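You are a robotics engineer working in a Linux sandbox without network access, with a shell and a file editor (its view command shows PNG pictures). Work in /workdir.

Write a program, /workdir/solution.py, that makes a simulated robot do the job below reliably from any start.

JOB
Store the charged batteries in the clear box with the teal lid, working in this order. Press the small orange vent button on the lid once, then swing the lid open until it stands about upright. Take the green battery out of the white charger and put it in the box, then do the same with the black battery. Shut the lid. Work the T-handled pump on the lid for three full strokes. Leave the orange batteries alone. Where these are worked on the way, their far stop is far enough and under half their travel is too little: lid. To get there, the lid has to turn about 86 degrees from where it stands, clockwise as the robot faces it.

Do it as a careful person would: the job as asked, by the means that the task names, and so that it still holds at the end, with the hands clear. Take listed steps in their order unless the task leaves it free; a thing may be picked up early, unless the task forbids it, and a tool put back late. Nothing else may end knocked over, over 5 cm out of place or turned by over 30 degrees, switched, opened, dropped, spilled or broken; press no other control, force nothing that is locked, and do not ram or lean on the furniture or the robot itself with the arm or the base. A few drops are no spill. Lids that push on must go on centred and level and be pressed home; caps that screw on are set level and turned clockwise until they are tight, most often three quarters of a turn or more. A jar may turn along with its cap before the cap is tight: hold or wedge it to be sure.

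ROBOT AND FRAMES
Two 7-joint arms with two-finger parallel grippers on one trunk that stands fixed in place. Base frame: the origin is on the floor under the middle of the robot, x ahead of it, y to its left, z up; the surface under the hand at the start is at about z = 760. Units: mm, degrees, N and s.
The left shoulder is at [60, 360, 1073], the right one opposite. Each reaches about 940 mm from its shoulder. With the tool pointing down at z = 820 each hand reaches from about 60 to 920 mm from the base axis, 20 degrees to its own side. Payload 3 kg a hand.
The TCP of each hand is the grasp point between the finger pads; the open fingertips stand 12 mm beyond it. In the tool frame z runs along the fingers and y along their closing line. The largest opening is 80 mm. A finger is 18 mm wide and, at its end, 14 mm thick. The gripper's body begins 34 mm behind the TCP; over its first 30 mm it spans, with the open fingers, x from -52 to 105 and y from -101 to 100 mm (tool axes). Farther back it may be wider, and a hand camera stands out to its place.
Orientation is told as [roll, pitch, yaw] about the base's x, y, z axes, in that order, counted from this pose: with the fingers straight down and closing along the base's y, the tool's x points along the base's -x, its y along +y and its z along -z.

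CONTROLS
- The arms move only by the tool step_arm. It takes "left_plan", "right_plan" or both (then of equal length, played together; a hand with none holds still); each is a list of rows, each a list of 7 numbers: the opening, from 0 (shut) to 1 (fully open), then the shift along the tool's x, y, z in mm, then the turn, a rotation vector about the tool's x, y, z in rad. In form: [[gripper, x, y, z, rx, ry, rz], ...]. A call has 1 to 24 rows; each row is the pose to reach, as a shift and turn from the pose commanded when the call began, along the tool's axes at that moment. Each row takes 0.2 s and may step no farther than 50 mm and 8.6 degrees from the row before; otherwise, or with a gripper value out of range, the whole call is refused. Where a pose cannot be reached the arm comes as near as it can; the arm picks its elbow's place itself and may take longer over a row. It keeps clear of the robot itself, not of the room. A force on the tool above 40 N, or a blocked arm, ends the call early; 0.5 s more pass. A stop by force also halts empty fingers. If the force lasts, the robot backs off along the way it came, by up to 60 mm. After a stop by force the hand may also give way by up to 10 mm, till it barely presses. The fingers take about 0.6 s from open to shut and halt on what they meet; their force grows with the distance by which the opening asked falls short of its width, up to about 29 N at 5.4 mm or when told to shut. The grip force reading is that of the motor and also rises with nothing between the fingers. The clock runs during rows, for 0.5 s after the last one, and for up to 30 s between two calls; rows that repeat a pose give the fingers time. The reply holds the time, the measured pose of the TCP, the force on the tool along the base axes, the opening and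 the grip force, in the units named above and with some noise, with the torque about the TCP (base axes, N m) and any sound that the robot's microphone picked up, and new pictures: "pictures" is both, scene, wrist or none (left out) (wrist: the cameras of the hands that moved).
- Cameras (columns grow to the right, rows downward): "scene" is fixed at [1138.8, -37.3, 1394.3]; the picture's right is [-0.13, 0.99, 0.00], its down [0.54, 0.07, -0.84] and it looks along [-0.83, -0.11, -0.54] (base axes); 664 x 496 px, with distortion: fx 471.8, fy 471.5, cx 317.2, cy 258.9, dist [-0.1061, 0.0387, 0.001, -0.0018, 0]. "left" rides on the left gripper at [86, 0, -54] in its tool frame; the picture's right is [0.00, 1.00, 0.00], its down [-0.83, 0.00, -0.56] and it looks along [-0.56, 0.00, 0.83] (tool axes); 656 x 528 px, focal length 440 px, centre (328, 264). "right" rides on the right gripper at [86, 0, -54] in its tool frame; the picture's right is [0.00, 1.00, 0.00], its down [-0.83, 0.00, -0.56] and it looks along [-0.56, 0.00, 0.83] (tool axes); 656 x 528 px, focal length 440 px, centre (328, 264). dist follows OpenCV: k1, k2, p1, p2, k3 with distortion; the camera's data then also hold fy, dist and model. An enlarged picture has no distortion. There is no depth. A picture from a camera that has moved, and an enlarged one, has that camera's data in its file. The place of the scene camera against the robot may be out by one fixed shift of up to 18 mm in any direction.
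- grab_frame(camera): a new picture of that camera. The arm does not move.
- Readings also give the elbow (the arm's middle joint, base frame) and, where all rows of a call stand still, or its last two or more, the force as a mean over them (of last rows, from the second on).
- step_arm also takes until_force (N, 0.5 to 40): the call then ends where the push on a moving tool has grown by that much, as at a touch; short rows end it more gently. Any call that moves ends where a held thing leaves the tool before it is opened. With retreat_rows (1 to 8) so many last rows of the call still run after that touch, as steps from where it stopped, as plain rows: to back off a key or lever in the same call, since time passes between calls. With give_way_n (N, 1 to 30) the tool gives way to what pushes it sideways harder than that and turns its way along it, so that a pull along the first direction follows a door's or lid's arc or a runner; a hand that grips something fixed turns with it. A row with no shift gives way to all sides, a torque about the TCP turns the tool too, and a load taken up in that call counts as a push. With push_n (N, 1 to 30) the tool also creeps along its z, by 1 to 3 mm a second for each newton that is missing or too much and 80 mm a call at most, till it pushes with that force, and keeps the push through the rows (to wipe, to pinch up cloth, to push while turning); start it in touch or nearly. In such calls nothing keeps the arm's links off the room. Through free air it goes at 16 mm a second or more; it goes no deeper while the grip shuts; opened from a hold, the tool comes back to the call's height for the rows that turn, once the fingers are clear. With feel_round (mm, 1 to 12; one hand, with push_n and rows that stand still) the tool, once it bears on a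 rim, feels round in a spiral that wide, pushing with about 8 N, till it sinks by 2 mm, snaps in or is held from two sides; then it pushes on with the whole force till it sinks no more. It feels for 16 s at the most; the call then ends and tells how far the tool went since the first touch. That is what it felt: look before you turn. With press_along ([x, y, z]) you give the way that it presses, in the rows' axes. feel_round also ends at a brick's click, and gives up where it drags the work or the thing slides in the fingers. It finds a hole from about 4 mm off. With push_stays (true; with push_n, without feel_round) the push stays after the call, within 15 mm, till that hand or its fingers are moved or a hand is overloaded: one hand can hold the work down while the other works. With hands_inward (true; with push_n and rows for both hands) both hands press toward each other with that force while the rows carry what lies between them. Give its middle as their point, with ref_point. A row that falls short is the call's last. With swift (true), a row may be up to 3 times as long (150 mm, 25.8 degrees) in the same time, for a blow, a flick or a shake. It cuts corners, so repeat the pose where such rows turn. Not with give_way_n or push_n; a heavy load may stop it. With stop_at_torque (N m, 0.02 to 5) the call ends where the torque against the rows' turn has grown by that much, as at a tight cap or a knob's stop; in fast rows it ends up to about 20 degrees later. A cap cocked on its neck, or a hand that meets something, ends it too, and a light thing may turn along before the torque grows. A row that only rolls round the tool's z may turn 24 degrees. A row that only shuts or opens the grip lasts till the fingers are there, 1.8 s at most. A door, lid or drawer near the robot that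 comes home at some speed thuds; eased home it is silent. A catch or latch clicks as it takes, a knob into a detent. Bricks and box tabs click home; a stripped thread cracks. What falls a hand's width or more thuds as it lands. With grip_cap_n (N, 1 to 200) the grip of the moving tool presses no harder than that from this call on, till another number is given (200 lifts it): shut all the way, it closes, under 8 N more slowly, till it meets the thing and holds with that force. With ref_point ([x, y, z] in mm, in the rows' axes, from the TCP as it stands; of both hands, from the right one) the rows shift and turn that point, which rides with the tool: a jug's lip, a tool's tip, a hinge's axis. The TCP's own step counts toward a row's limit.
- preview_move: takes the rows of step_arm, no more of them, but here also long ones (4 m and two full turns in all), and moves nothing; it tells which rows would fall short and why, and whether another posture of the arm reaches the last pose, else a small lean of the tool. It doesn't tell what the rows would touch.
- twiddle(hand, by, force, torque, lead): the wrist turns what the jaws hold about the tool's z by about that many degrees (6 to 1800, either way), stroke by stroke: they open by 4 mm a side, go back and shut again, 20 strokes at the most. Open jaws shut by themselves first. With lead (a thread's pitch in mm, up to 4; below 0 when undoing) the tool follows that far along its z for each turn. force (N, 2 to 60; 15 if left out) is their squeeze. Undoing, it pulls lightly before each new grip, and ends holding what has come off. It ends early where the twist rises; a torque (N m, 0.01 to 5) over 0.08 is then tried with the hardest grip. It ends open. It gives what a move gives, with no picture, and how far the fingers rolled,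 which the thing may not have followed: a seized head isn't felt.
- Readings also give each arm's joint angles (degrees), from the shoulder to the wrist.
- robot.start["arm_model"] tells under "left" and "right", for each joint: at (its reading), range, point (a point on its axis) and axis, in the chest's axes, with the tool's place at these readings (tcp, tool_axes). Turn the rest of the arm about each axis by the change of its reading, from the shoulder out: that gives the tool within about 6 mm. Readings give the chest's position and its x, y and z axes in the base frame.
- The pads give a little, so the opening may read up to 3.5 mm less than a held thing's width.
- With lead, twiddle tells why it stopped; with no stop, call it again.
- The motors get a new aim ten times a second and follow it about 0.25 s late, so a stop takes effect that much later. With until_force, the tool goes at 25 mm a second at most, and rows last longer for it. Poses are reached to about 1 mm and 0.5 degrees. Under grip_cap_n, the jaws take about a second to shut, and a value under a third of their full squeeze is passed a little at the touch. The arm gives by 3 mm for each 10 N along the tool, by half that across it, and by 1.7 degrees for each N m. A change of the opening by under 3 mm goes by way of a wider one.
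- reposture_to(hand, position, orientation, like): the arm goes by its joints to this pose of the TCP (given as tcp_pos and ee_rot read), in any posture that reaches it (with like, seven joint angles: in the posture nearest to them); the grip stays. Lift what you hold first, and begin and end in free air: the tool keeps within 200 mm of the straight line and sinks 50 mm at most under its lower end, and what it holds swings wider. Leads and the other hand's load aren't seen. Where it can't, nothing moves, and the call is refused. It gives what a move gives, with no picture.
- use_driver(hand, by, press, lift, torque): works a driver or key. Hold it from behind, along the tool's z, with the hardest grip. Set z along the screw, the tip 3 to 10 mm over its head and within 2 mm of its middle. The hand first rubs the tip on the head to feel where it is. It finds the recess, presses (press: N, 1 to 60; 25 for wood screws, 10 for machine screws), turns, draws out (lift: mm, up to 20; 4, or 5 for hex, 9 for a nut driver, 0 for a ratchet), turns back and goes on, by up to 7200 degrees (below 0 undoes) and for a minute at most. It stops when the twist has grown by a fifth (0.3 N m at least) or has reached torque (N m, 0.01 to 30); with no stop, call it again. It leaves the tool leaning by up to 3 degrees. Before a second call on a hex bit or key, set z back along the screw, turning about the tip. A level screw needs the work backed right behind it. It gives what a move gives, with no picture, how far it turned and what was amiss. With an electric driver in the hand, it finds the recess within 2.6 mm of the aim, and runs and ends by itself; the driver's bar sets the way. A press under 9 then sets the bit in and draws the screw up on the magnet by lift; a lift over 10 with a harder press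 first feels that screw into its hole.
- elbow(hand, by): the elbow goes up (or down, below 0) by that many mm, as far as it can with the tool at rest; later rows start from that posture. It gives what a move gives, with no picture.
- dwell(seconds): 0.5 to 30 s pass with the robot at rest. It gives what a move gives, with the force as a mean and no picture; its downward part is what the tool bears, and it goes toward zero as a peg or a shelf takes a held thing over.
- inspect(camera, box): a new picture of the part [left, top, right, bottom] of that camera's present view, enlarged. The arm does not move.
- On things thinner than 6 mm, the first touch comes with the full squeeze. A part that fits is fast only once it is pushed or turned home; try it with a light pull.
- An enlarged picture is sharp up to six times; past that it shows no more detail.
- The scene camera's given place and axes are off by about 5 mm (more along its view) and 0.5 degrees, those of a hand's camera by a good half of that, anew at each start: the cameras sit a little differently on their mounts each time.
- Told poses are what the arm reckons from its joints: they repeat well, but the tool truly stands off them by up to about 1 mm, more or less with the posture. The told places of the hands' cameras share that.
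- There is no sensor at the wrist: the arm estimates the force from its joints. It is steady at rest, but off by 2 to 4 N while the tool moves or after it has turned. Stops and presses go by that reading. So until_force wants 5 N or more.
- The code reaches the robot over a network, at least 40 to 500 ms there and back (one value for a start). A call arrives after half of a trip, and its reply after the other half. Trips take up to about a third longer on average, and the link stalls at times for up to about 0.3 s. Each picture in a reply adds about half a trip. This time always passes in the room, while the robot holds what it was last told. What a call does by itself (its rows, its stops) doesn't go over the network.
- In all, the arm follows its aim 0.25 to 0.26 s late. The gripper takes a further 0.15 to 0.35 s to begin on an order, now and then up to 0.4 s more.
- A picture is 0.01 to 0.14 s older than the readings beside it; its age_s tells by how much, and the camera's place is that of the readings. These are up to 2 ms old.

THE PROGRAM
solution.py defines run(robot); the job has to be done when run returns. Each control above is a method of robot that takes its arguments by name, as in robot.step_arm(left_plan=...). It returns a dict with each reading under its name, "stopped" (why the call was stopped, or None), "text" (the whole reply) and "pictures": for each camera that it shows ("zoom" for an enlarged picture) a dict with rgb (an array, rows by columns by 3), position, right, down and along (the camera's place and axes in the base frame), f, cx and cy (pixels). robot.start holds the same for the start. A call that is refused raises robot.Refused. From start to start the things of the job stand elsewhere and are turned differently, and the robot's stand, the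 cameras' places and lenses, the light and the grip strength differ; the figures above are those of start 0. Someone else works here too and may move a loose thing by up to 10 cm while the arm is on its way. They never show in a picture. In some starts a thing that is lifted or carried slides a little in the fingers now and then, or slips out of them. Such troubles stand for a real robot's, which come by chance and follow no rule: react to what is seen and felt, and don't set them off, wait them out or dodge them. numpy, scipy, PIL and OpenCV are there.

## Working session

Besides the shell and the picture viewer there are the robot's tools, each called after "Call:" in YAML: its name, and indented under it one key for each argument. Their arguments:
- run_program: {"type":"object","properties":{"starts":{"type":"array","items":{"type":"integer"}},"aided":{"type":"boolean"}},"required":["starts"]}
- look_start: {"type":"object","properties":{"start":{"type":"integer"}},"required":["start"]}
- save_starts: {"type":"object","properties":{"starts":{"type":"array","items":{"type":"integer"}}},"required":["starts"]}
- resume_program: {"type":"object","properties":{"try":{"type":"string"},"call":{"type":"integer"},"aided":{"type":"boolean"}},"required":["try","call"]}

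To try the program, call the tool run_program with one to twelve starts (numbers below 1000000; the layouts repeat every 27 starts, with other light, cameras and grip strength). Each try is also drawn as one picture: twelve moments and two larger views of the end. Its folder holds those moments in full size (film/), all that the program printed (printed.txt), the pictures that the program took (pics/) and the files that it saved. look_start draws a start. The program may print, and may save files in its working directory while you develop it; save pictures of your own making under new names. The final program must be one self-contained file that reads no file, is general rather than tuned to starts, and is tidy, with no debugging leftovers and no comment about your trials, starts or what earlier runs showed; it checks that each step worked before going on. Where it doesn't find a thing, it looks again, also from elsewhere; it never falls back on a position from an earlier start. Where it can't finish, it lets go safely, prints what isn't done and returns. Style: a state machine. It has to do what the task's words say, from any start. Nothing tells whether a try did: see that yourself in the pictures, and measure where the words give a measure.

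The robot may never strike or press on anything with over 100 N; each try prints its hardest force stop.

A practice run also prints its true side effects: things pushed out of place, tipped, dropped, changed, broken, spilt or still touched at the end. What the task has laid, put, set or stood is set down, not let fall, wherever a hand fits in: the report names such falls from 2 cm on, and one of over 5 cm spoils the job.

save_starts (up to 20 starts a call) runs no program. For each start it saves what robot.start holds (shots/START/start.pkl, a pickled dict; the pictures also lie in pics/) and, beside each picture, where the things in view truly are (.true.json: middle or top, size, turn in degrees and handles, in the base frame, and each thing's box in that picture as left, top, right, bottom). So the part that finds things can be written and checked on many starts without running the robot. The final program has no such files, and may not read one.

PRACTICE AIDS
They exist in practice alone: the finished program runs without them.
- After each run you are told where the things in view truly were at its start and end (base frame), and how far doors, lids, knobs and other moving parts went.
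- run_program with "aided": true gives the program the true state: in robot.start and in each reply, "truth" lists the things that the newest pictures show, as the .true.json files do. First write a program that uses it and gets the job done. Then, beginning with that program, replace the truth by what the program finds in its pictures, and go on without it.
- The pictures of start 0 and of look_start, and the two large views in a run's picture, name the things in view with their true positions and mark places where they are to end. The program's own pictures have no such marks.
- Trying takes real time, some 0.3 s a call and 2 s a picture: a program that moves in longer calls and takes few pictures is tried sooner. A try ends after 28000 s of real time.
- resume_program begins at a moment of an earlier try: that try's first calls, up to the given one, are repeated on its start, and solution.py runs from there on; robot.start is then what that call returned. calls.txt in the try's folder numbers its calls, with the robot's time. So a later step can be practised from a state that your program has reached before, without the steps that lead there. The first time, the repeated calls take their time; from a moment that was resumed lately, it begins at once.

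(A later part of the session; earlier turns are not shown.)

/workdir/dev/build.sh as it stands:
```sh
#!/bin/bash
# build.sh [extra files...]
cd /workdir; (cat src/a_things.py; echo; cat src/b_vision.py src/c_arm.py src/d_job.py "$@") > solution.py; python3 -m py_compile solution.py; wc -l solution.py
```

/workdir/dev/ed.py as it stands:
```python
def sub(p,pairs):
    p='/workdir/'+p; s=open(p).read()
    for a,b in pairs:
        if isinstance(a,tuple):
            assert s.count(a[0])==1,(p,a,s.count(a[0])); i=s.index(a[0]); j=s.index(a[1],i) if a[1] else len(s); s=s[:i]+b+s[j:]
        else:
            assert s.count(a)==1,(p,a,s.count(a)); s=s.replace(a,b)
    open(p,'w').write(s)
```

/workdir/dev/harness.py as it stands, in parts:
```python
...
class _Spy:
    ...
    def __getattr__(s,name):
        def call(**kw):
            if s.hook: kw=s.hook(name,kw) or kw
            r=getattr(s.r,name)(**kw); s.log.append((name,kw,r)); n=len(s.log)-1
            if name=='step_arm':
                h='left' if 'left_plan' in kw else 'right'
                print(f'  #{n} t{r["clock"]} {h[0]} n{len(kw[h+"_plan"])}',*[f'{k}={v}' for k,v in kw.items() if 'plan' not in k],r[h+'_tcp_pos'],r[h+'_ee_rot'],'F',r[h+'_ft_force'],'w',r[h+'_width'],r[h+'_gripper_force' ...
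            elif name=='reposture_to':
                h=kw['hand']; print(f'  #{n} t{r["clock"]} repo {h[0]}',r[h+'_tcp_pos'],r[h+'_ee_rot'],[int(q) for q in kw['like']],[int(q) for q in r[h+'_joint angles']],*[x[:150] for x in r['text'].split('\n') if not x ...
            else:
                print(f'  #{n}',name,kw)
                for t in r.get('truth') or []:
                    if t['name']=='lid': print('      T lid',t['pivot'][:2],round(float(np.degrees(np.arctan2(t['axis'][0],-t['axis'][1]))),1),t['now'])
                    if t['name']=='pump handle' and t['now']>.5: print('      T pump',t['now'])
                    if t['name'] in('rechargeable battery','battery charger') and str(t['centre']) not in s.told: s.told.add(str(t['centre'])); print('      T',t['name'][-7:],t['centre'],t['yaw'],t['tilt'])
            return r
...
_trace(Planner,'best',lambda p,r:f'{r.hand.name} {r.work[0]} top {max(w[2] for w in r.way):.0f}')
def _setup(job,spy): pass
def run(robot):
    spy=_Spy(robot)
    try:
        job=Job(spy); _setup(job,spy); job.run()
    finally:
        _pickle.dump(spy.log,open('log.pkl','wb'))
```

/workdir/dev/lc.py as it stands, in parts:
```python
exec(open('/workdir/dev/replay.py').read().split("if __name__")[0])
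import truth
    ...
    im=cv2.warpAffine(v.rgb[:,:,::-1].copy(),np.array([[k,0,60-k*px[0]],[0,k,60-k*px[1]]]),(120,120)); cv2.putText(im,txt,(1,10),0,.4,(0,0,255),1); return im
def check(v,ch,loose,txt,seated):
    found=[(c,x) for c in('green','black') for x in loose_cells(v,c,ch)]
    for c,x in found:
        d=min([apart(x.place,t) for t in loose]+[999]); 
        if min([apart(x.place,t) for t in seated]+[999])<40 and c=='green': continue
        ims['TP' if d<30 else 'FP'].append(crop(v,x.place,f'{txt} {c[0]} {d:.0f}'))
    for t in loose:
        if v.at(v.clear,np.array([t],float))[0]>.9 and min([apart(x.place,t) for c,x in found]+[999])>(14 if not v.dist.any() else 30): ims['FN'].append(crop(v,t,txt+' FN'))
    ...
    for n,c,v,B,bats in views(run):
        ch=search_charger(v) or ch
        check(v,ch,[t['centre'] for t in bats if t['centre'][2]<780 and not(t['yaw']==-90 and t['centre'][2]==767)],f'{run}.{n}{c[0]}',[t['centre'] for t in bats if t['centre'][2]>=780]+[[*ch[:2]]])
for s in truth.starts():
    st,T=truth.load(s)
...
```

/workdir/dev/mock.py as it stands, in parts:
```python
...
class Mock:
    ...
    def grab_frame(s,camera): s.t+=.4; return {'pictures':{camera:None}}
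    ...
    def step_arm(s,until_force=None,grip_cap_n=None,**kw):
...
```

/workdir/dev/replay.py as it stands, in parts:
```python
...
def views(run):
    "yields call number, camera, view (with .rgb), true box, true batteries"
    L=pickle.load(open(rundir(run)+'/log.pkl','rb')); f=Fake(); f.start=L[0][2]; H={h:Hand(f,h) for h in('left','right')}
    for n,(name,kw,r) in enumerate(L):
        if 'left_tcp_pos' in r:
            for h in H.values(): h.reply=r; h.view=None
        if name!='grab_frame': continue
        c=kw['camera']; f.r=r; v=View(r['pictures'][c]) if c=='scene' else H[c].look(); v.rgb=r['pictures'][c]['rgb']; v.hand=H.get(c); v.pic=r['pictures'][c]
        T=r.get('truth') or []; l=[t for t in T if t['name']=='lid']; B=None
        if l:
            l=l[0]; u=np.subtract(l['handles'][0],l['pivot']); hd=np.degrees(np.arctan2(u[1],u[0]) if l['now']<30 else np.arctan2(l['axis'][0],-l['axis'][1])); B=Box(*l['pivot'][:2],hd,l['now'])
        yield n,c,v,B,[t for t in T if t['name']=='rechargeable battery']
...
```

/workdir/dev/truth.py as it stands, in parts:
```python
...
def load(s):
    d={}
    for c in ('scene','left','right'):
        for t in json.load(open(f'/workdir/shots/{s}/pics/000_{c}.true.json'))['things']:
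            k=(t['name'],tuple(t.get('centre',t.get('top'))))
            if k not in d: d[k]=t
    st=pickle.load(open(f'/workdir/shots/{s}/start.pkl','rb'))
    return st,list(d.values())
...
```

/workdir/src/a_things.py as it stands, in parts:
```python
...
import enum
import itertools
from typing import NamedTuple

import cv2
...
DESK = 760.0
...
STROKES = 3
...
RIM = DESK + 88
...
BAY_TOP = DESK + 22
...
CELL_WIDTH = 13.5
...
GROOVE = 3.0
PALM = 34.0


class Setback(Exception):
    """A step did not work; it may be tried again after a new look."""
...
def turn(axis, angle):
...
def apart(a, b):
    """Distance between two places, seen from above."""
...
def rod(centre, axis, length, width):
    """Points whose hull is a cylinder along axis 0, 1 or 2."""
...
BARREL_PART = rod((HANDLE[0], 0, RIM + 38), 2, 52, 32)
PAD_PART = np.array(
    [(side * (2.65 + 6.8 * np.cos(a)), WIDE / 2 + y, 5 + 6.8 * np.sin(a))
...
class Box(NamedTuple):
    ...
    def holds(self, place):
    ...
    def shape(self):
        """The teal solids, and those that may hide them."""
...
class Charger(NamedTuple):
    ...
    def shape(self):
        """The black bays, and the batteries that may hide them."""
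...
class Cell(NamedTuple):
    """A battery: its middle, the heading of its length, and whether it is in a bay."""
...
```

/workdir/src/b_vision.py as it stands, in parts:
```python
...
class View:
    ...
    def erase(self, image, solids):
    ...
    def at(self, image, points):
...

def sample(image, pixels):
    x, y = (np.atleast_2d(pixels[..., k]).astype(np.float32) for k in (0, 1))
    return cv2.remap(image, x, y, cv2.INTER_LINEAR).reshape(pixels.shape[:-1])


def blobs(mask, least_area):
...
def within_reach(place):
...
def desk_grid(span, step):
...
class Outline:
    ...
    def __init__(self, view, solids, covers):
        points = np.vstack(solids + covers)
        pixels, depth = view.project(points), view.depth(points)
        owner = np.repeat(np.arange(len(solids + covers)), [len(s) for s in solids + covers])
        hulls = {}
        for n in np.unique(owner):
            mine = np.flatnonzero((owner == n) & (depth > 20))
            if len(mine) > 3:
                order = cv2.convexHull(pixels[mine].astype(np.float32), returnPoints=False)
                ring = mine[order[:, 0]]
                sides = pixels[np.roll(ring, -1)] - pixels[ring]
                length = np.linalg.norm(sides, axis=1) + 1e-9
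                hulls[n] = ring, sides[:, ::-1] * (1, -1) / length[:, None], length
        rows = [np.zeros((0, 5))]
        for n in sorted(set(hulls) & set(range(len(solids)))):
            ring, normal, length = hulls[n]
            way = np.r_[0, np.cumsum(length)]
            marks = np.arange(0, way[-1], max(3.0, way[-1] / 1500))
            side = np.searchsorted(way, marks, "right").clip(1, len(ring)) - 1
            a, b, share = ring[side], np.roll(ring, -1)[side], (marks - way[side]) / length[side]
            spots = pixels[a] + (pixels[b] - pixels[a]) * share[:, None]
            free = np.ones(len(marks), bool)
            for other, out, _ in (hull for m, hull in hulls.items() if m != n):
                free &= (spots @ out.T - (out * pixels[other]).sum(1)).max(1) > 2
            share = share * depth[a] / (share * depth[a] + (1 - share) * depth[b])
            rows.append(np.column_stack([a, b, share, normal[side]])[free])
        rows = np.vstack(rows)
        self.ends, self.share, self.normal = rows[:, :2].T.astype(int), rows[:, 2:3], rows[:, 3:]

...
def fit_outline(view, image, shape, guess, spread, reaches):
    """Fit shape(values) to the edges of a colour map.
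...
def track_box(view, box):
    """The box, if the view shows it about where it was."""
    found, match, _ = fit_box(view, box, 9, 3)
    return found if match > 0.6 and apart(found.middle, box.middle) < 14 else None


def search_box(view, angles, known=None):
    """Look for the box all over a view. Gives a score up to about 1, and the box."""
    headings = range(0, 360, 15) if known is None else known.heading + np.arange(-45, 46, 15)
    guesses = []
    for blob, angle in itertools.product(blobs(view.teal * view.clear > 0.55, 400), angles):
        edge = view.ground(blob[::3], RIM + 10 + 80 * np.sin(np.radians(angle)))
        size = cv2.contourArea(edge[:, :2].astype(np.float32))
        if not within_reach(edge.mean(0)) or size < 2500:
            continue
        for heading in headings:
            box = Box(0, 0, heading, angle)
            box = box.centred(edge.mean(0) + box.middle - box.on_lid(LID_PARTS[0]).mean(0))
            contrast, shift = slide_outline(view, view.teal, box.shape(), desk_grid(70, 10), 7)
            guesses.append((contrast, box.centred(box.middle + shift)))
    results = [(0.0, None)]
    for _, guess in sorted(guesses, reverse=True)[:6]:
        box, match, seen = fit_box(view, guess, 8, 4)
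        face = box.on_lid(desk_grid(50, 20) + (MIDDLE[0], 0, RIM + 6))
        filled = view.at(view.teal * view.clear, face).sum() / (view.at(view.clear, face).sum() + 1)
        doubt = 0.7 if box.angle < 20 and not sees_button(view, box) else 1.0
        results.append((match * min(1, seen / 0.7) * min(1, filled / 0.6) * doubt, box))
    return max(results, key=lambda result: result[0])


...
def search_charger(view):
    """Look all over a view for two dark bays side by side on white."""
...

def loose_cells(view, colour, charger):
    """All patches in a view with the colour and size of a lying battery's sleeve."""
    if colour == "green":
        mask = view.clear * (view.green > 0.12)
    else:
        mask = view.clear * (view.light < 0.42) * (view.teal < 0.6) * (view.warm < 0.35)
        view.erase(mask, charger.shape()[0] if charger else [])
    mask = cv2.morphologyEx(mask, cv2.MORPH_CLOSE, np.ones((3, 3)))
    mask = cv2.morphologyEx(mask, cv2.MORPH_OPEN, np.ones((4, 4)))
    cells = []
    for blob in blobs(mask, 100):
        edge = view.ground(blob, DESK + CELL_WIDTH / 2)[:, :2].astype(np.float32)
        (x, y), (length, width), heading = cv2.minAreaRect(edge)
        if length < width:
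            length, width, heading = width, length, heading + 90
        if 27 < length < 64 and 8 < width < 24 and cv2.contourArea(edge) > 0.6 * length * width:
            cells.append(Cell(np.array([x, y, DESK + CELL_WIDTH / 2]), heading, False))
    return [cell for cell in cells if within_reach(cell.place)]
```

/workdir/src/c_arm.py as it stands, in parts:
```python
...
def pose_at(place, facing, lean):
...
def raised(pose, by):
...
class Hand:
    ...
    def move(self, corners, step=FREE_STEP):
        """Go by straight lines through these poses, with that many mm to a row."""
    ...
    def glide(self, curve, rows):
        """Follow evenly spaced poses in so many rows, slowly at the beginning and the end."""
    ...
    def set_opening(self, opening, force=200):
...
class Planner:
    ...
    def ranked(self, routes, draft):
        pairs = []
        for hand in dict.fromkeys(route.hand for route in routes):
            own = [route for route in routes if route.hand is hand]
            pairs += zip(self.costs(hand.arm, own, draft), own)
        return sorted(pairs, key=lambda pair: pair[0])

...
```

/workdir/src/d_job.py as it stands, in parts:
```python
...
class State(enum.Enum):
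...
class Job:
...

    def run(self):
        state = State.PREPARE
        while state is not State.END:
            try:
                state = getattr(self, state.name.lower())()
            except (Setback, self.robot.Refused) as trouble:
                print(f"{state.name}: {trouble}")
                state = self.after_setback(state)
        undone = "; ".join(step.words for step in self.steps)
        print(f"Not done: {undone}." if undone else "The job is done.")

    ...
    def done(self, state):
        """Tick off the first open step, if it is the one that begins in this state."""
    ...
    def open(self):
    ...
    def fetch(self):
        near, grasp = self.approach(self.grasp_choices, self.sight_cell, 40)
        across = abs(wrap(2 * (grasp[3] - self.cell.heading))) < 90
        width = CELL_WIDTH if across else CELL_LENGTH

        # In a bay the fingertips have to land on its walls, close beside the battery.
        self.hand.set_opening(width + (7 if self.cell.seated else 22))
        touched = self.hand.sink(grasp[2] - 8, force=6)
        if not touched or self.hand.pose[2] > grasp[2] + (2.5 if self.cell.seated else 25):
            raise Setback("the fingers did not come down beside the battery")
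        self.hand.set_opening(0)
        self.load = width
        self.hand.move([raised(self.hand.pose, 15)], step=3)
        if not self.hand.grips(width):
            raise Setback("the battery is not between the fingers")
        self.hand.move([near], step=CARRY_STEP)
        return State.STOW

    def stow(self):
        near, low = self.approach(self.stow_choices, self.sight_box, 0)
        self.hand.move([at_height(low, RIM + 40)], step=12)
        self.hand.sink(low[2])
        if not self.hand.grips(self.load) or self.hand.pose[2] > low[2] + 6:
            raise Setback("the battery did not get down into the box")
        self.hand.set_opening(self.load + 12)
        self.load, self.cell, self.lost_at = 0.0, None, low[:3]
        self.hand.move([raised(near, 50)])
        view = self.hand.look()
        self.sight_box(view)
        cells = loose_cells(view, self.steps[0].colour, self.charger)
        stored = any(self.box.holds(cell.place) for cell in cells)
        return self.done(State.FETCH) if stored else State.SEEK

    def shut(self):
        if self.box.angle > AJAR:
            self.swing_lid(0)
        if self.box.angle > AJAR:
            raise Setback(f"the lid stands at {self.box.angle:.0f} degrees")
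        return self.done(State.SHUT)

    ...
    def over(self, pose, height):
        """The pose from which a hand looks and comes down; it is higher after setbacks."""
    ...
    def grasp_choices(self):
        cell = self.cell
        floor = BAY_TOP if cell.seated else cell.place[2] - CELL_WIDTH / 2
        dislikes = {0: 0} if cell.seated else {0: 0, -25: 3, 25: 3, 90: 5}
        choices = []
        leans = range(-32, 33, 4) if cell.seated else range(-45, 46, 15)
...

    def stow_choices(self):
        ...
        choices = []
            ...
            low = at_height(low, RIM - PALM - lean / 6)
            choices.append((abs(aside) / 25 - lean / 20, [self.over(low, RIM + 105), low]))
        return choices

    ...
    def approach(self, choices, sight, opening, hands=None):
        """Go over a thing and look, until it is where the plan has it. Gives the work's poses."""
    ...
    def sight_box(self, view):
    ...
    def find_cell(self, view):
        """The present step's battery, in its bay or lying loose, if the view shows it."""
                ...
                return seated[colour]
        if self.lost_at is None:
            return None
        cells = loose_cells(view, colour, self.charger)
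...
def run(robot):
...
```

View /tmp/m.jpg

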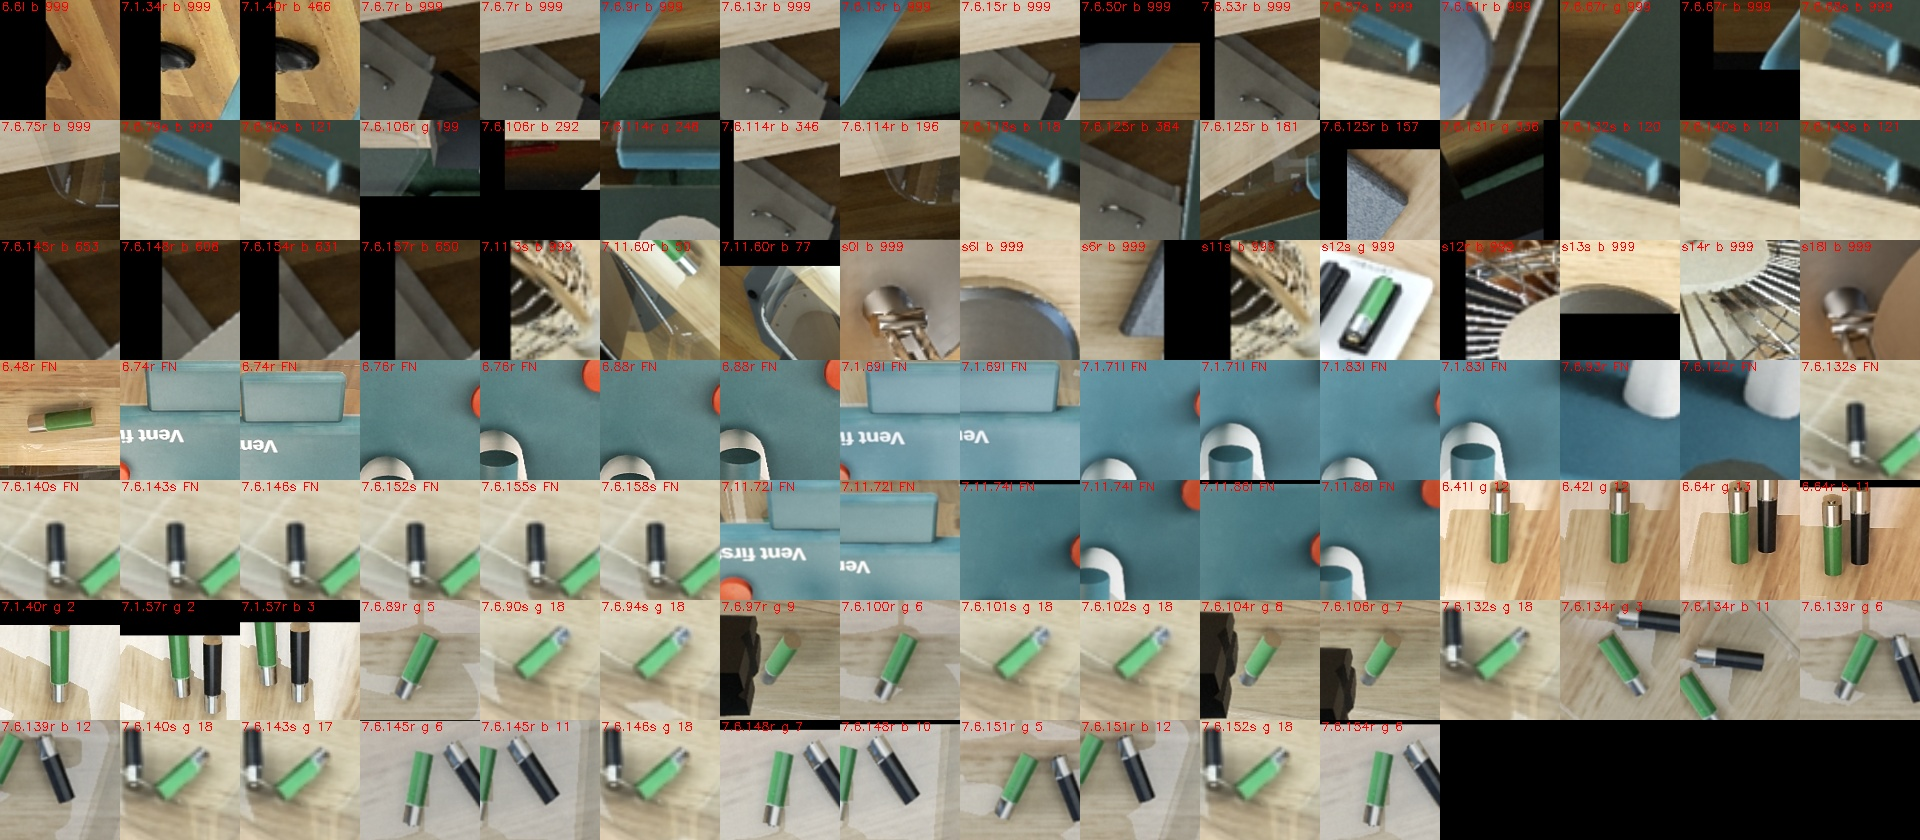

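```bash
cd /workdir && python3 - <<'E'
import sys; sys.path.insert(0,'dev')
from ed import sub
sub('src/a_things.py',[
("PAD_PART = np.array(","SLEEVE_PART = rod((0, 0, 0), 0, 35, CELL_WIDTH)       # the coloured part of a battery\nPAD_PART = np.array(")])
sub('src/b_vision.py',[
(("def loose_cells(",""),'''def fit_cell(view, image, guess):
    """Settle a guess (x, y, z, heading) of a lying battery on its sleeve. Gives a score too."""
    def placed(points, values):
        return points @ turn("z", values[3]).T + values[:3]

    values, match, seen = fit_outline(view, image, lambda at: ([placed(SLEEVE_PART, at)], []),
                                      guess, (8, 8, 4, 10), (8, 5, 4))
    ground = view.at(view.light, placed(rod((0, 0, 0), 2, 0, 60) * (1, 0.6, 1), values))
    score = match * seen * min(1.0, np.mean(ground > 0.45) / 0.7)
    return score, Cell(values[:3], values[3], False)


def loose_cells(view, colour, charger):
    """The batteries of that colour that lie loose in a view, the surest first."""
    image = np.clip(view.green / 0.2 + 0.2, 0, 1)
    if colour == "black":
        image = np.clip(1.25 - view.light / 0.6, 0, 1) * (view.green < 0.08)
    mask = cv2.morphologyEx(image * view.clear, cv2.MORPH_CLOSE, np.ones((3, 3)))
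    if colour == "black" and charger is not None:
        view.erase(mask, charger.shape()[0])
    results = []
    for blob in blobs(cv2.morphologyEx(mask, cv2.MORPH_OPEN, np.ones((3, 3))) > 0.5, 40):
        height = DESK + 2 + CELL_WIDTH / 2
        edge = view.ground(blob, height)[:, :2].astype(np.float32)
        (x, y), (length, width), heading = cv2.minAreaRect(edge)
        if length < width:
            length, width, heading = width, length, heading + 90
        if within_reach((x, y)) and 25 < length < 70 and 8 < width < 28:
            along = turn("z", heading)[:, 0]
            results.append(max((fit_cell(view, image, [*(x, y, height) + along * shift, heading])
                                for shift in (-7, 0, 7)), key=first))
    return [cell for score, cell in sorted(results, key=first, reverse=True) if score > 0.6]
'''),
("def sample(image, pixels):","first = operator.itemgetter(0)\n\n\ndef sample(image, pixels):"),
("return max(results, key=lambda result: result[0])","return max(results, key=first)"),
])
sub('src/a_things.py',[("import itertools\n","import itertools\nimport operator\n")])
E
sed -i 's/^first = operator.itemgetter(0)/SCORE = operator.itemgetter(0)/; s/key=first/key=SCORE/' src/b_vision.py
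python3 - <<'E'
import sys; sys.path.insert(0,'/workdir/dev')
from ed import sub
sub('src/b_vision.py',[("SCORE = operator.itemgetter(0)\n\n\n","")])
sub('src/a_things.py',[("PALM = 34.0\n","PALM = 34.0\n\nSCORE = operator.itemgetter(0)        # candidates are ranked as (score, candidate)\n")])
sub('src/c_arm.py',[("key=lambda pair: pair[0]","key=SCORE")])
sub('src/d_job.py',[("key=lambda result: result[0]","key=SCORE")])
sub('dev/lc.py',[("def check(","_f=fit_cell; SC={}\ndef fit_cell(*a):\n    r=_f(*a); SC[r[1].heading]=r[0]; return r\ndef check("),("{c[0]} {d:.0f}'","{c[0]} {d:.0f} {SC[x.heading]*100:.0f}'"),("        ch=search_charger(v) or ch\n","        ch=search_charger(v) or ch\n        if B and B.angle<45: bats=[t for t in bats if t['centre'][2]>=780]\n")])
E
python3 dev/lc.py 6 7.1 7.6 7.11
```

```text
{'TP': 30, 'FP': 18, 'FN': 21}
```

View /tmp/m.jpg

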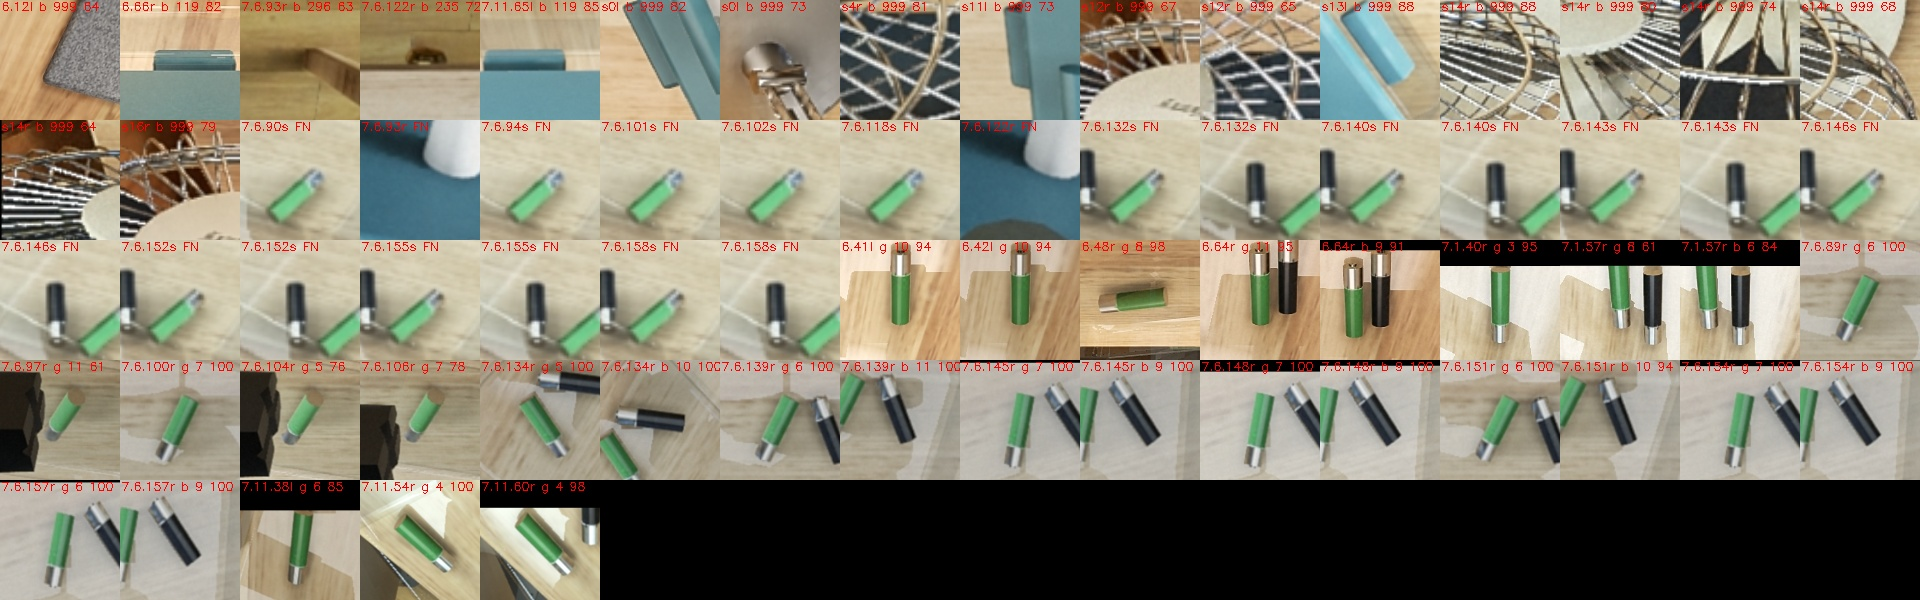

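```bash
cd /workdir && python3 - <<'E'
import sys; sys.path.insert(0,'dev')
from ed import sub
sub('src/b_vision.py',[
("max(3.0, way[-1] / 1500))","np.clip(3.0, way[-1] / 1500, way[-1] / 30))"),
("""        image = np.clip(1.25 - view.light / 0.6, 0, 1) * (view.green < 0.08)
""","""        image = np.clip(1.25 - view.light / 0.6, 0, 1) * (view.green < 0.08)
        image *= np.clip(2.5 - np.abs(view.warm) / 0.15, 0, 1)
"""),
("""    score = match * seen * min(1.0, np.mean(ground > 0.45) / 0.7)
""","""    filled = view.at(image, placed(desk_grid(12, 3) * (1, 0.3, 1), values)).mean()
    score = match * seen * min(1, np.mean(ground > 0.45) / 0.7) * min(1, filled / 0.7) ** 2
""")])
E
python3 dev/lc.py 6 7.1 7.6 7.11
```

```text
{'TP': 48, 'FP': 15, 'FN': 2}
```

View /tmp/m.jpg

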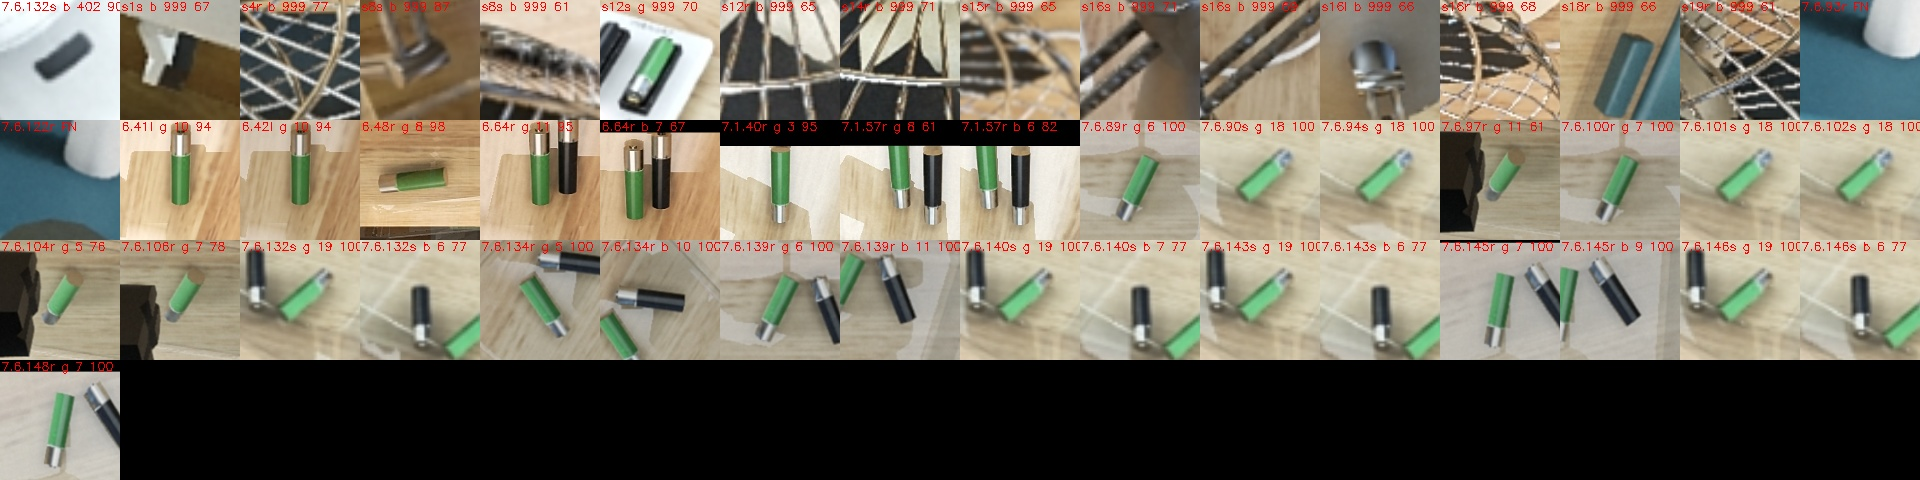

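```bash
cd /workdir && python3 - <<'E'
import sys; sys.path.insert(0,'dev')
from ed import sub
sub('src/b_vision.py',[
('''def loose_cells(view, colour, charger):
    """The batteries of that colour that lie loose in a view, the surest first."""''','''def loose_cell(view, colour, charger, near):
    """The battery of that colour, if the view shows it lying loose. Far ones must be plainer."""'''),
("""    results = []
    for blob in blobs(cv2.morph""","""    results = [(0.5, None)]
    for blob in blobs(cv2.morph"""),
(("            along = turn(\"z\", heading)[:, 0]",""),"""            for shift in (-7, 0, 7):
                place = (x, y, height) + turn("z", heading) @ (shift, 0, 0)
                score, cell = fit_cell(view, image, [*place, heading])
                results.append((score - apart(cell.place, near) / 1000, cell))
    return max(results, key=SCORE)[1]
"""),
("found if match > 0.6 and apart","found if match > 0.55 and apart"),
])
sub('src/d_job.py',[
("self.hand.set_opening(width + (7 if self.cell.seated else 22))","self.hand.set_opening(width + 7 if self.cell.seated else 1.3 * width + 14)"),
("near, low = self.approach(self.stow_choices","near, low, *away = self.approach(self.stow_choices"),
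(("        self.hand.move([raised(near, 50)])","    def shut("),"""        self.hand.move(away)
        self.sight_box(self.hand.look())
        cell = self.find_cell(self.hand.look())
        stored = self.box.holds(self.lost_at if cell is None else cell.place)
        return self.done(State.FETCH) if stored else State.SEEK

"""),
("""        self.hand.set_opening(0)
        while self.strokes < STROKES:
""","""        self.hand.set_opening(0)
        self.hand.glide([raised(bottom, -2)], 4)      # this also presses the lid home
        while self.strokes < STROKES:
"""),
("floor = BAY_TOP if cell.seated else cell.place[2] - CELL_WIDTH / 2","floor = BAY_TOP if cell.seated else DESK"),
("""            choices.append((abs(aside) / 25 - lean / 20, [self.over(low, RIM + 105), low]))
""","""            near = self.over(low, RIM + 105)
            look = pose_at((*low[:2], RIM + 170), low[3], 0)
            choices.append((abs(aside) / 25 - lean / 20, [near, low, near, look]))
"""),
(("        if self.lost_at is None:\n            return None","\n\ndef run("),"""        if self.lost_at is None or view is not self.hand.view:
            return None
        return loose_cell(view, colour, self.charger, self.lost_at)
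"""),
])
sub('dev/harness.py',[
("""            if s.hook: kw=s.hook(name,kw) or kw
            r=getattr(s.r,name)(**kw); s.log""","""            r=(s.hook and s.hook(name,kw)) or getattr(s.r,name)(**kw); s.log""")])
E
cat > dev/mkdrop.py <<'E'
"mkdrop.py start:colour:fraction ... -> dev/drops.py"
import sys,pickle
D={}
for a in sys.argv[1:]:
    s,c,f=a.split(':'); st=pickle.load(open(f'/workdir/shots/{s}/start.pkl','rb')); D.setdefault(tuple(st['left_tcp_pos']),{})[c]=float(f)
open('/workdir/dev/drops.py','w').write(f'_DROPS={D}\n'+'''
def _setup(job,spy):
    todo=dict(next((v for k,v in _DROPS.items() if np.abs(np.subtract(k,spy.start['left_tcp_pos'])).max()<1),{}))
    def hook(name,kw):
        if name!='step_arm' or not job.steps: return
        key='left_plan' if 'left_plan' in kw else 'right_plan'; rows=kw[key]; c=job.steps[0].colour[:1]
        if job.steps[0].state is State.PUMP and len(rows)==12 and rows[-1][3]>30 and job.strokes==1:
            r=spy.r.grab_frame(camera='scene'); print('      TOP',[(t['name'],t['now']) for t in r['truth'] if 'now' in t and t['name'] in('lid','pump handle')])
        if job.load and c in todo and np.hypot(*rows[-1][1:3])>80:
            k=max(1,int(len(rows)*todo.pop(c))); last=rows[k-1][1:]
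            spy.r.step_arm(**{key:(rows[:k]+[[.5]+last]*3)[:24]}); r=spy.r.step_arm(**{key:[[0]*7]*2}); r['stopped']='FORCED DROP'; return r
    spy.hook=hook
''')
E
python3 dev/mkdrop.py 4:g:0.3 4:b:0.4 8:g:0.5 8:b:0.1 12:g:0.1 12:b:0.3; bash dev/build.sh dev/harness.py dev/drops.py; cat dev/all.sh; grep -n "loose" dev/mock.py
```

```text
1316 solution.py
cd /workdir; export OMP_NUM_THREADS=1 OPENBLAS_NUM_THREADS=1; (python3 dev/mock.py 0 1 2 3 4 5 6 7 8 9 > /tmp/a.txt 2>&1 & python3 dev/mock.py 10 11 12 13 14 15 16 17 18 19 > /tmp/b.txt 2>&1; wait); cat /tmp/a.txt /tmp/b.txt | cut -c1-230
57:    g['loose_cells']=lambda *a:[Cell(m.box.middle,0,False)]
```

```bash
cd /workdir && sed -i "s/g\['loose_cells'\]=lambda \*a:\[Cell(m.box.middle,0,False)\]/g['loose_cell']=lambda *a:Cell(m.box.middle,0,False)/" dev/mock.py && cat dev/mock.py && time bash dev/all.sh
```

```text
< truncated: earlier output is in /tmp/bash_jobs.1000/518a5d3d2363/stdout >
 pose=np.r_[p,np.degrees(np.arctan2(R[0,1],-R[1,1])),np.degrees(np.arctan2(R[2,0],-R[2,2]))]
            if until_force and s.state in('vent','fetch'):
                fl=(862 if s.state=='vent' else 782 if s.job.cell.seated else 760)+tip_depth(pose[4])
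                if p[2]<fl: p[2]=pose[2]=fl; stopped='force'; text='heard: click'
            s.q[h],miss=arm.reach(s.q[h],pose[None]); s.cmd[h]=(p,R)
            w=row[0]*80
            C,r=arm.balls(s.q[h],[(0,sd*(w/2+o),z,rr) for sd in(-1,1) for o,z,rr in((6,4,8),(12,-17,13))]); C=C[0]
            c=np.array([*s.ch0[:2],0]); L=C-c
            s.note('lamp',(np.hypot(np.maximum(np.hypot(L[:,0]+100,L[:,1]-428)-72,0),np.maximum(np.abs(L[:,2]-1150)-66,0))-r).min())
            F=(L-(-15,-361,1025))@turn('z',-15)
            s.note('fan',(np.hypot(np.maximum(np.hypot(F[:,1],F[:,2])-136,0),np.maximum(np.abs(F[:,0])-45,0))-r).min())
            s.note('wall',(298-L[:,0]-r).min()); s.note('lee',arm.leeway(s.q[h])[0],str(s.q[h][0].astype(int).tolist()) if arm.leeway(s.q[h])[0]<10 else '')
            if s.state in('open','shut') and row[0]==0 and s.job.hand.opening==0 and s.last[h+'_width']>40:
                d=(p-s.box.on_body(HINGE))@turn('z',s.box.heading); s.box=s.box._replace(angle=np.degrees(np.arctan2(d[2]+1,d[0])))
            W,S=s.box.blocks()
            G=np.array([gaps(C[4:],r[4:],*b) for b in S]); i,j=np.unravel_index(G.argmin(),G.shape); s.note('lid',G.min(),f' p{i} '+(str(HAND_BALLS[j,:3]) if j<len(HAND_BALLS) else 'F'+str(FOREARM_BALLS[j-len(HAND_BALLS),:2])))
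            if s.state!='stow': s.note('rim',min(gaps(C[4:],r[4:],*b).min() for b in W))
            if stopped: break
        s.t+=.8
        tcp,tool,_,_=arm.forward(s.q[h])
        if w==0 and s.state!='vent': w=s.job.load or {'open':50,'shut':50,'pump':15,'fetch':12}.get(s.state,0)
        s.last={**s.last,h+'_tcp_pos':tcp[0],h+'_ee_rot':Rotation.from_matrix(tool[0]*(-1,1,-1)).as_euler('xyz',degrees=True),h+'_joint angles':s.q[h][0],h+'_width':w,'stopped':stopped,'text':text}
        return s.last
calibrate=lambda *a:None
View=lambda *a:None
Hand.look=lambda self:self.robot.grab_frame(camera=self.name)
def trial(st,box,ch,ch0=None,verbose=False):
    m=Mock(st,box,ch); m.ch0=ch0 or ch; g=globals()
    g['search_box']=lambda *a:(1,m.box); g['track_box']=lambda *a:m.box; g['search_charger']=g['track_charger']=lambda *a:m.ch
    g['seated_cells']=lambda v,c:{k:Cell(c.on_body((0,y,SEATED)),c.heading,True) for k,y in(('green',22),('black',-22))}
    g['loose_cell']=lambda *a:Cell(m.box.middle,0,False)
    job=m.job=Job(m); notes=[]
    for stt in State:
        n=stt.name.lower()
        if n=='end': continue
        def f(n=n,o=getattr(job,n)): m.state=n; return o()
        setattr(job,n,f)
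    ot=job.travel
    def travel(route,op):
        if route.work[0][2]<1250: notes.append(f"{m.state[:2]}:{'G%.0f'%route.joints[2] if route.gated else ''}{route.hand.name[0]}{route.work[0][3]:.0f}/{route.work[0][4]:.0f}^{max(w[2] for w in route.way[-4:]):.0f}")
        if verbose: print(m.state,route.hand.name,np.array(route.way),file=sys.stderr)
        ot(route,op)
    job.travel=travel
    t=time.process_time(); out=io.StringIO()
    with contextlib.redirect_stdout(out): job.run()
    bad=[l for l in out.getvalue().splitlines() if not l.startswith(('Done','The job'))]
    return f"t{m.t:.0f}+{time.process_time()-t:.0f} "+' '.join(notes)+'\n      '+' '.join(f'{k}{v[0]}({v[1]})' for k,v in m.min.items())+' '+str(bad or '')
def layout(s):
    st,T=truth.load(s); l=[t for t in T if t['name']=='lid'][0]; u=np.subtract(l['handles'][0],l['pivot']); B=Box(*l['pivot'][:2],np.degrees(np.arctan2(u[1],u[0])),0)
    c=np.mean([t['centre'] for t in T if t['name']=='rechargeable battery' and t['centre'][2]>780],0)
    return st,B,Charger(c[0],c[1],0)
if __name__=='__main__':
    for s in map(int,[a for a in sys.argv[1:] if a!='-v']):
        st,B,C=layout(s); print(s,round(B.heading),trial(st,B,C,verbose='-v' in sys.argv),flush=True)
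Still running in the background as job /tmp/bash_jobs.1000/518a5d3d2363 (pid 2761).
```

```bash
cat /tmp/a.txt /tmp/b.txt | cut -c1-230; top -bn1 | head -12
```

```text
top - 03:19:12 up  2:05,  0 users,  load average: 2.01, 1.86, 1.28
Tasks: 85 total, 3 running, 82 sleep, 0 d-sleep, 0 stopped, 0 zombie
%Cpu(s):100.0 us,  0.0 sy,  0.0 ni,  0.0 id,  0.0 wa,  0.0 hi,  0.0 si,  0.0 st 
MiB Mem :   3984.7 total,   3379.3 free,    407.9 used,    416.6 buff/cache     
MiB Swap:      0.0 total,      0.0 free,      0.0 used.   3576.8 avail Mem 

  PID USER      PR  NI    VIRT    RES    SHR S  %CPU  %MEM     TIME+ COMMAND
 2767 agent     20   0  400168  94748  44952 R 100.0   2.3   9:25.30 python3.13
 2768 agent     20   0  399968  94740  45016 R 100.0   2.3   9:24.50 python3.13
    1 root      10 -10   65816  13408  10072 S   0.0   0.3   0:21.53 process_a+
    2 root      20   0       0      0      0 S   0.0   0.0   0:00.00 kthreadd
    3 root      20   0       0      0      0 S   0.0   0.0   0:00.00 pool_work+
```

```bash
kill -- -$(cat /tmp/bash_jobs.1000/518a5d3d2363/pid); cd /workdir && python3 - <<'E'
import sys; sys.path.insert(0,'dev')
from ed import sub
sub('src/d_job.py',[("""        stored = self.box.holds(self.lost_at if cell is None else cell.place)
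        return self.done(State.FETCH) if stored else State.SEEK
""","""        if not self.box.holds(self.lost_at if cell is None else cell.place):
            raise Setback("the battery is not in the box")
        return self.done(State.FETCH)
""")])
sub('dev/mock.py',[("('black',-22))}","('black',-22)) if m.state!='stow'}")])
E
time timeout 500 bash dev/all.sh | grep -v '^[0-9]' | cut -c1-200; bash dev/build.sh dev/harness.py dev/drops.py
```

```text
      lamp66(pr) fan101(st) wall166(fe) lee11(fe) lid12(fe p0 F[0. 0.]) rim33(fe) 
      lamp42(pr) fan86(st) wall189(st) lee14(sh) lid12(fe p1 F[-175.   50.]) rim35(fe) 
      lamp32(st) fan95(st) wall185(fe) lee22(st) lid16(ve p3 [-38.  -8. -68.]) rim44(sh) 
      lamp11(pr) fan92(fe) wall269(st) lee41(ve) lid15(ve p3 [-38.  -8. -68.]) rim45(fe) 
      lamp62(pr) fan95(fe) wall182(st) lee19(op) lid10(st p1 F[ 0. 82.]) rim44(sh) 
      lamp28(pr) fan94(st) wall189(st) lee31(st) lid15(ve p3 [-38.   8. -68.]) rim44(sh) 
      lamp73(pr) fan94(st) wall189(st) lee11(st) lid12(st p1 F[ 0. 82.]) rim43(fe) 
      lamp68(pr) fan93(fe) wall248(st) lee12(fe) lid15(ve p3 [-38.  -8. -68.]) rim49(fe) 
      lamp37(ve) fan93(st) wall189(st) lee25(op) lid15(ve p3 [-38.   8. -68.]) rim44(sh) 
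      lamp58(pr) fan98(st) wall189(fe) lee24(fe) lid15(ve p3 [-38.  -8. -68.]) rim44(op) 
      lamp125(pr) fan94(st) wall189(st) lee20(op) lid15(ve p3 [-38.   8. -68.]) rim47(sh) 
      lamp32(sh) fan92(st) wall214(st) lee12(fe) lid16(ve p3 [-38.  -8. -68.]) rim44(sh) 
      lamp94(pr) fan95(fe) wall185(fe) lee19(st) lid15(ve p3 [-38.   8. -68.]) rim47(op) 
      lamp104(op) fan93(st) wall253(st) lee31(fe) lid15(ve p3 [-38.  -8. -68.]) rim49(op) 
      lamp42(pr) fan94(fe) wall233(st) lee36(op) lid15(ve p3 [-38.  -8. -68.]) rim28(fe) 
      lamp145(op) fan92(fe) wall258(st) lee15(fe) lid15(ve p3 [-38.  -8. -68.]) rim40(fe) 
      lamp127(op) fan92(st) wall269(st) lee23(sh) lid13(fe p3 [  0. -70. -96.]) rim49(op) 
      lamp83(op) fan92(fe) wall263(fe) lee13(op) lid15(ve p3 [-38.  -8. -68.]) rim49(op) 
      lamp52(pr) fan96(st) wall216(st) lee20(fe) lid14(fe p1 F[-175.   50.]) rim44(sh) 
      lamp34(pr) fan94(fe) wall194(st) lee12(fe) lid11(fe p1 F[-130.   80.]) rim44(sh) 
1317 solution.py
real	1m30.264s
user	2m46.609s
sys	0m0.405s
```

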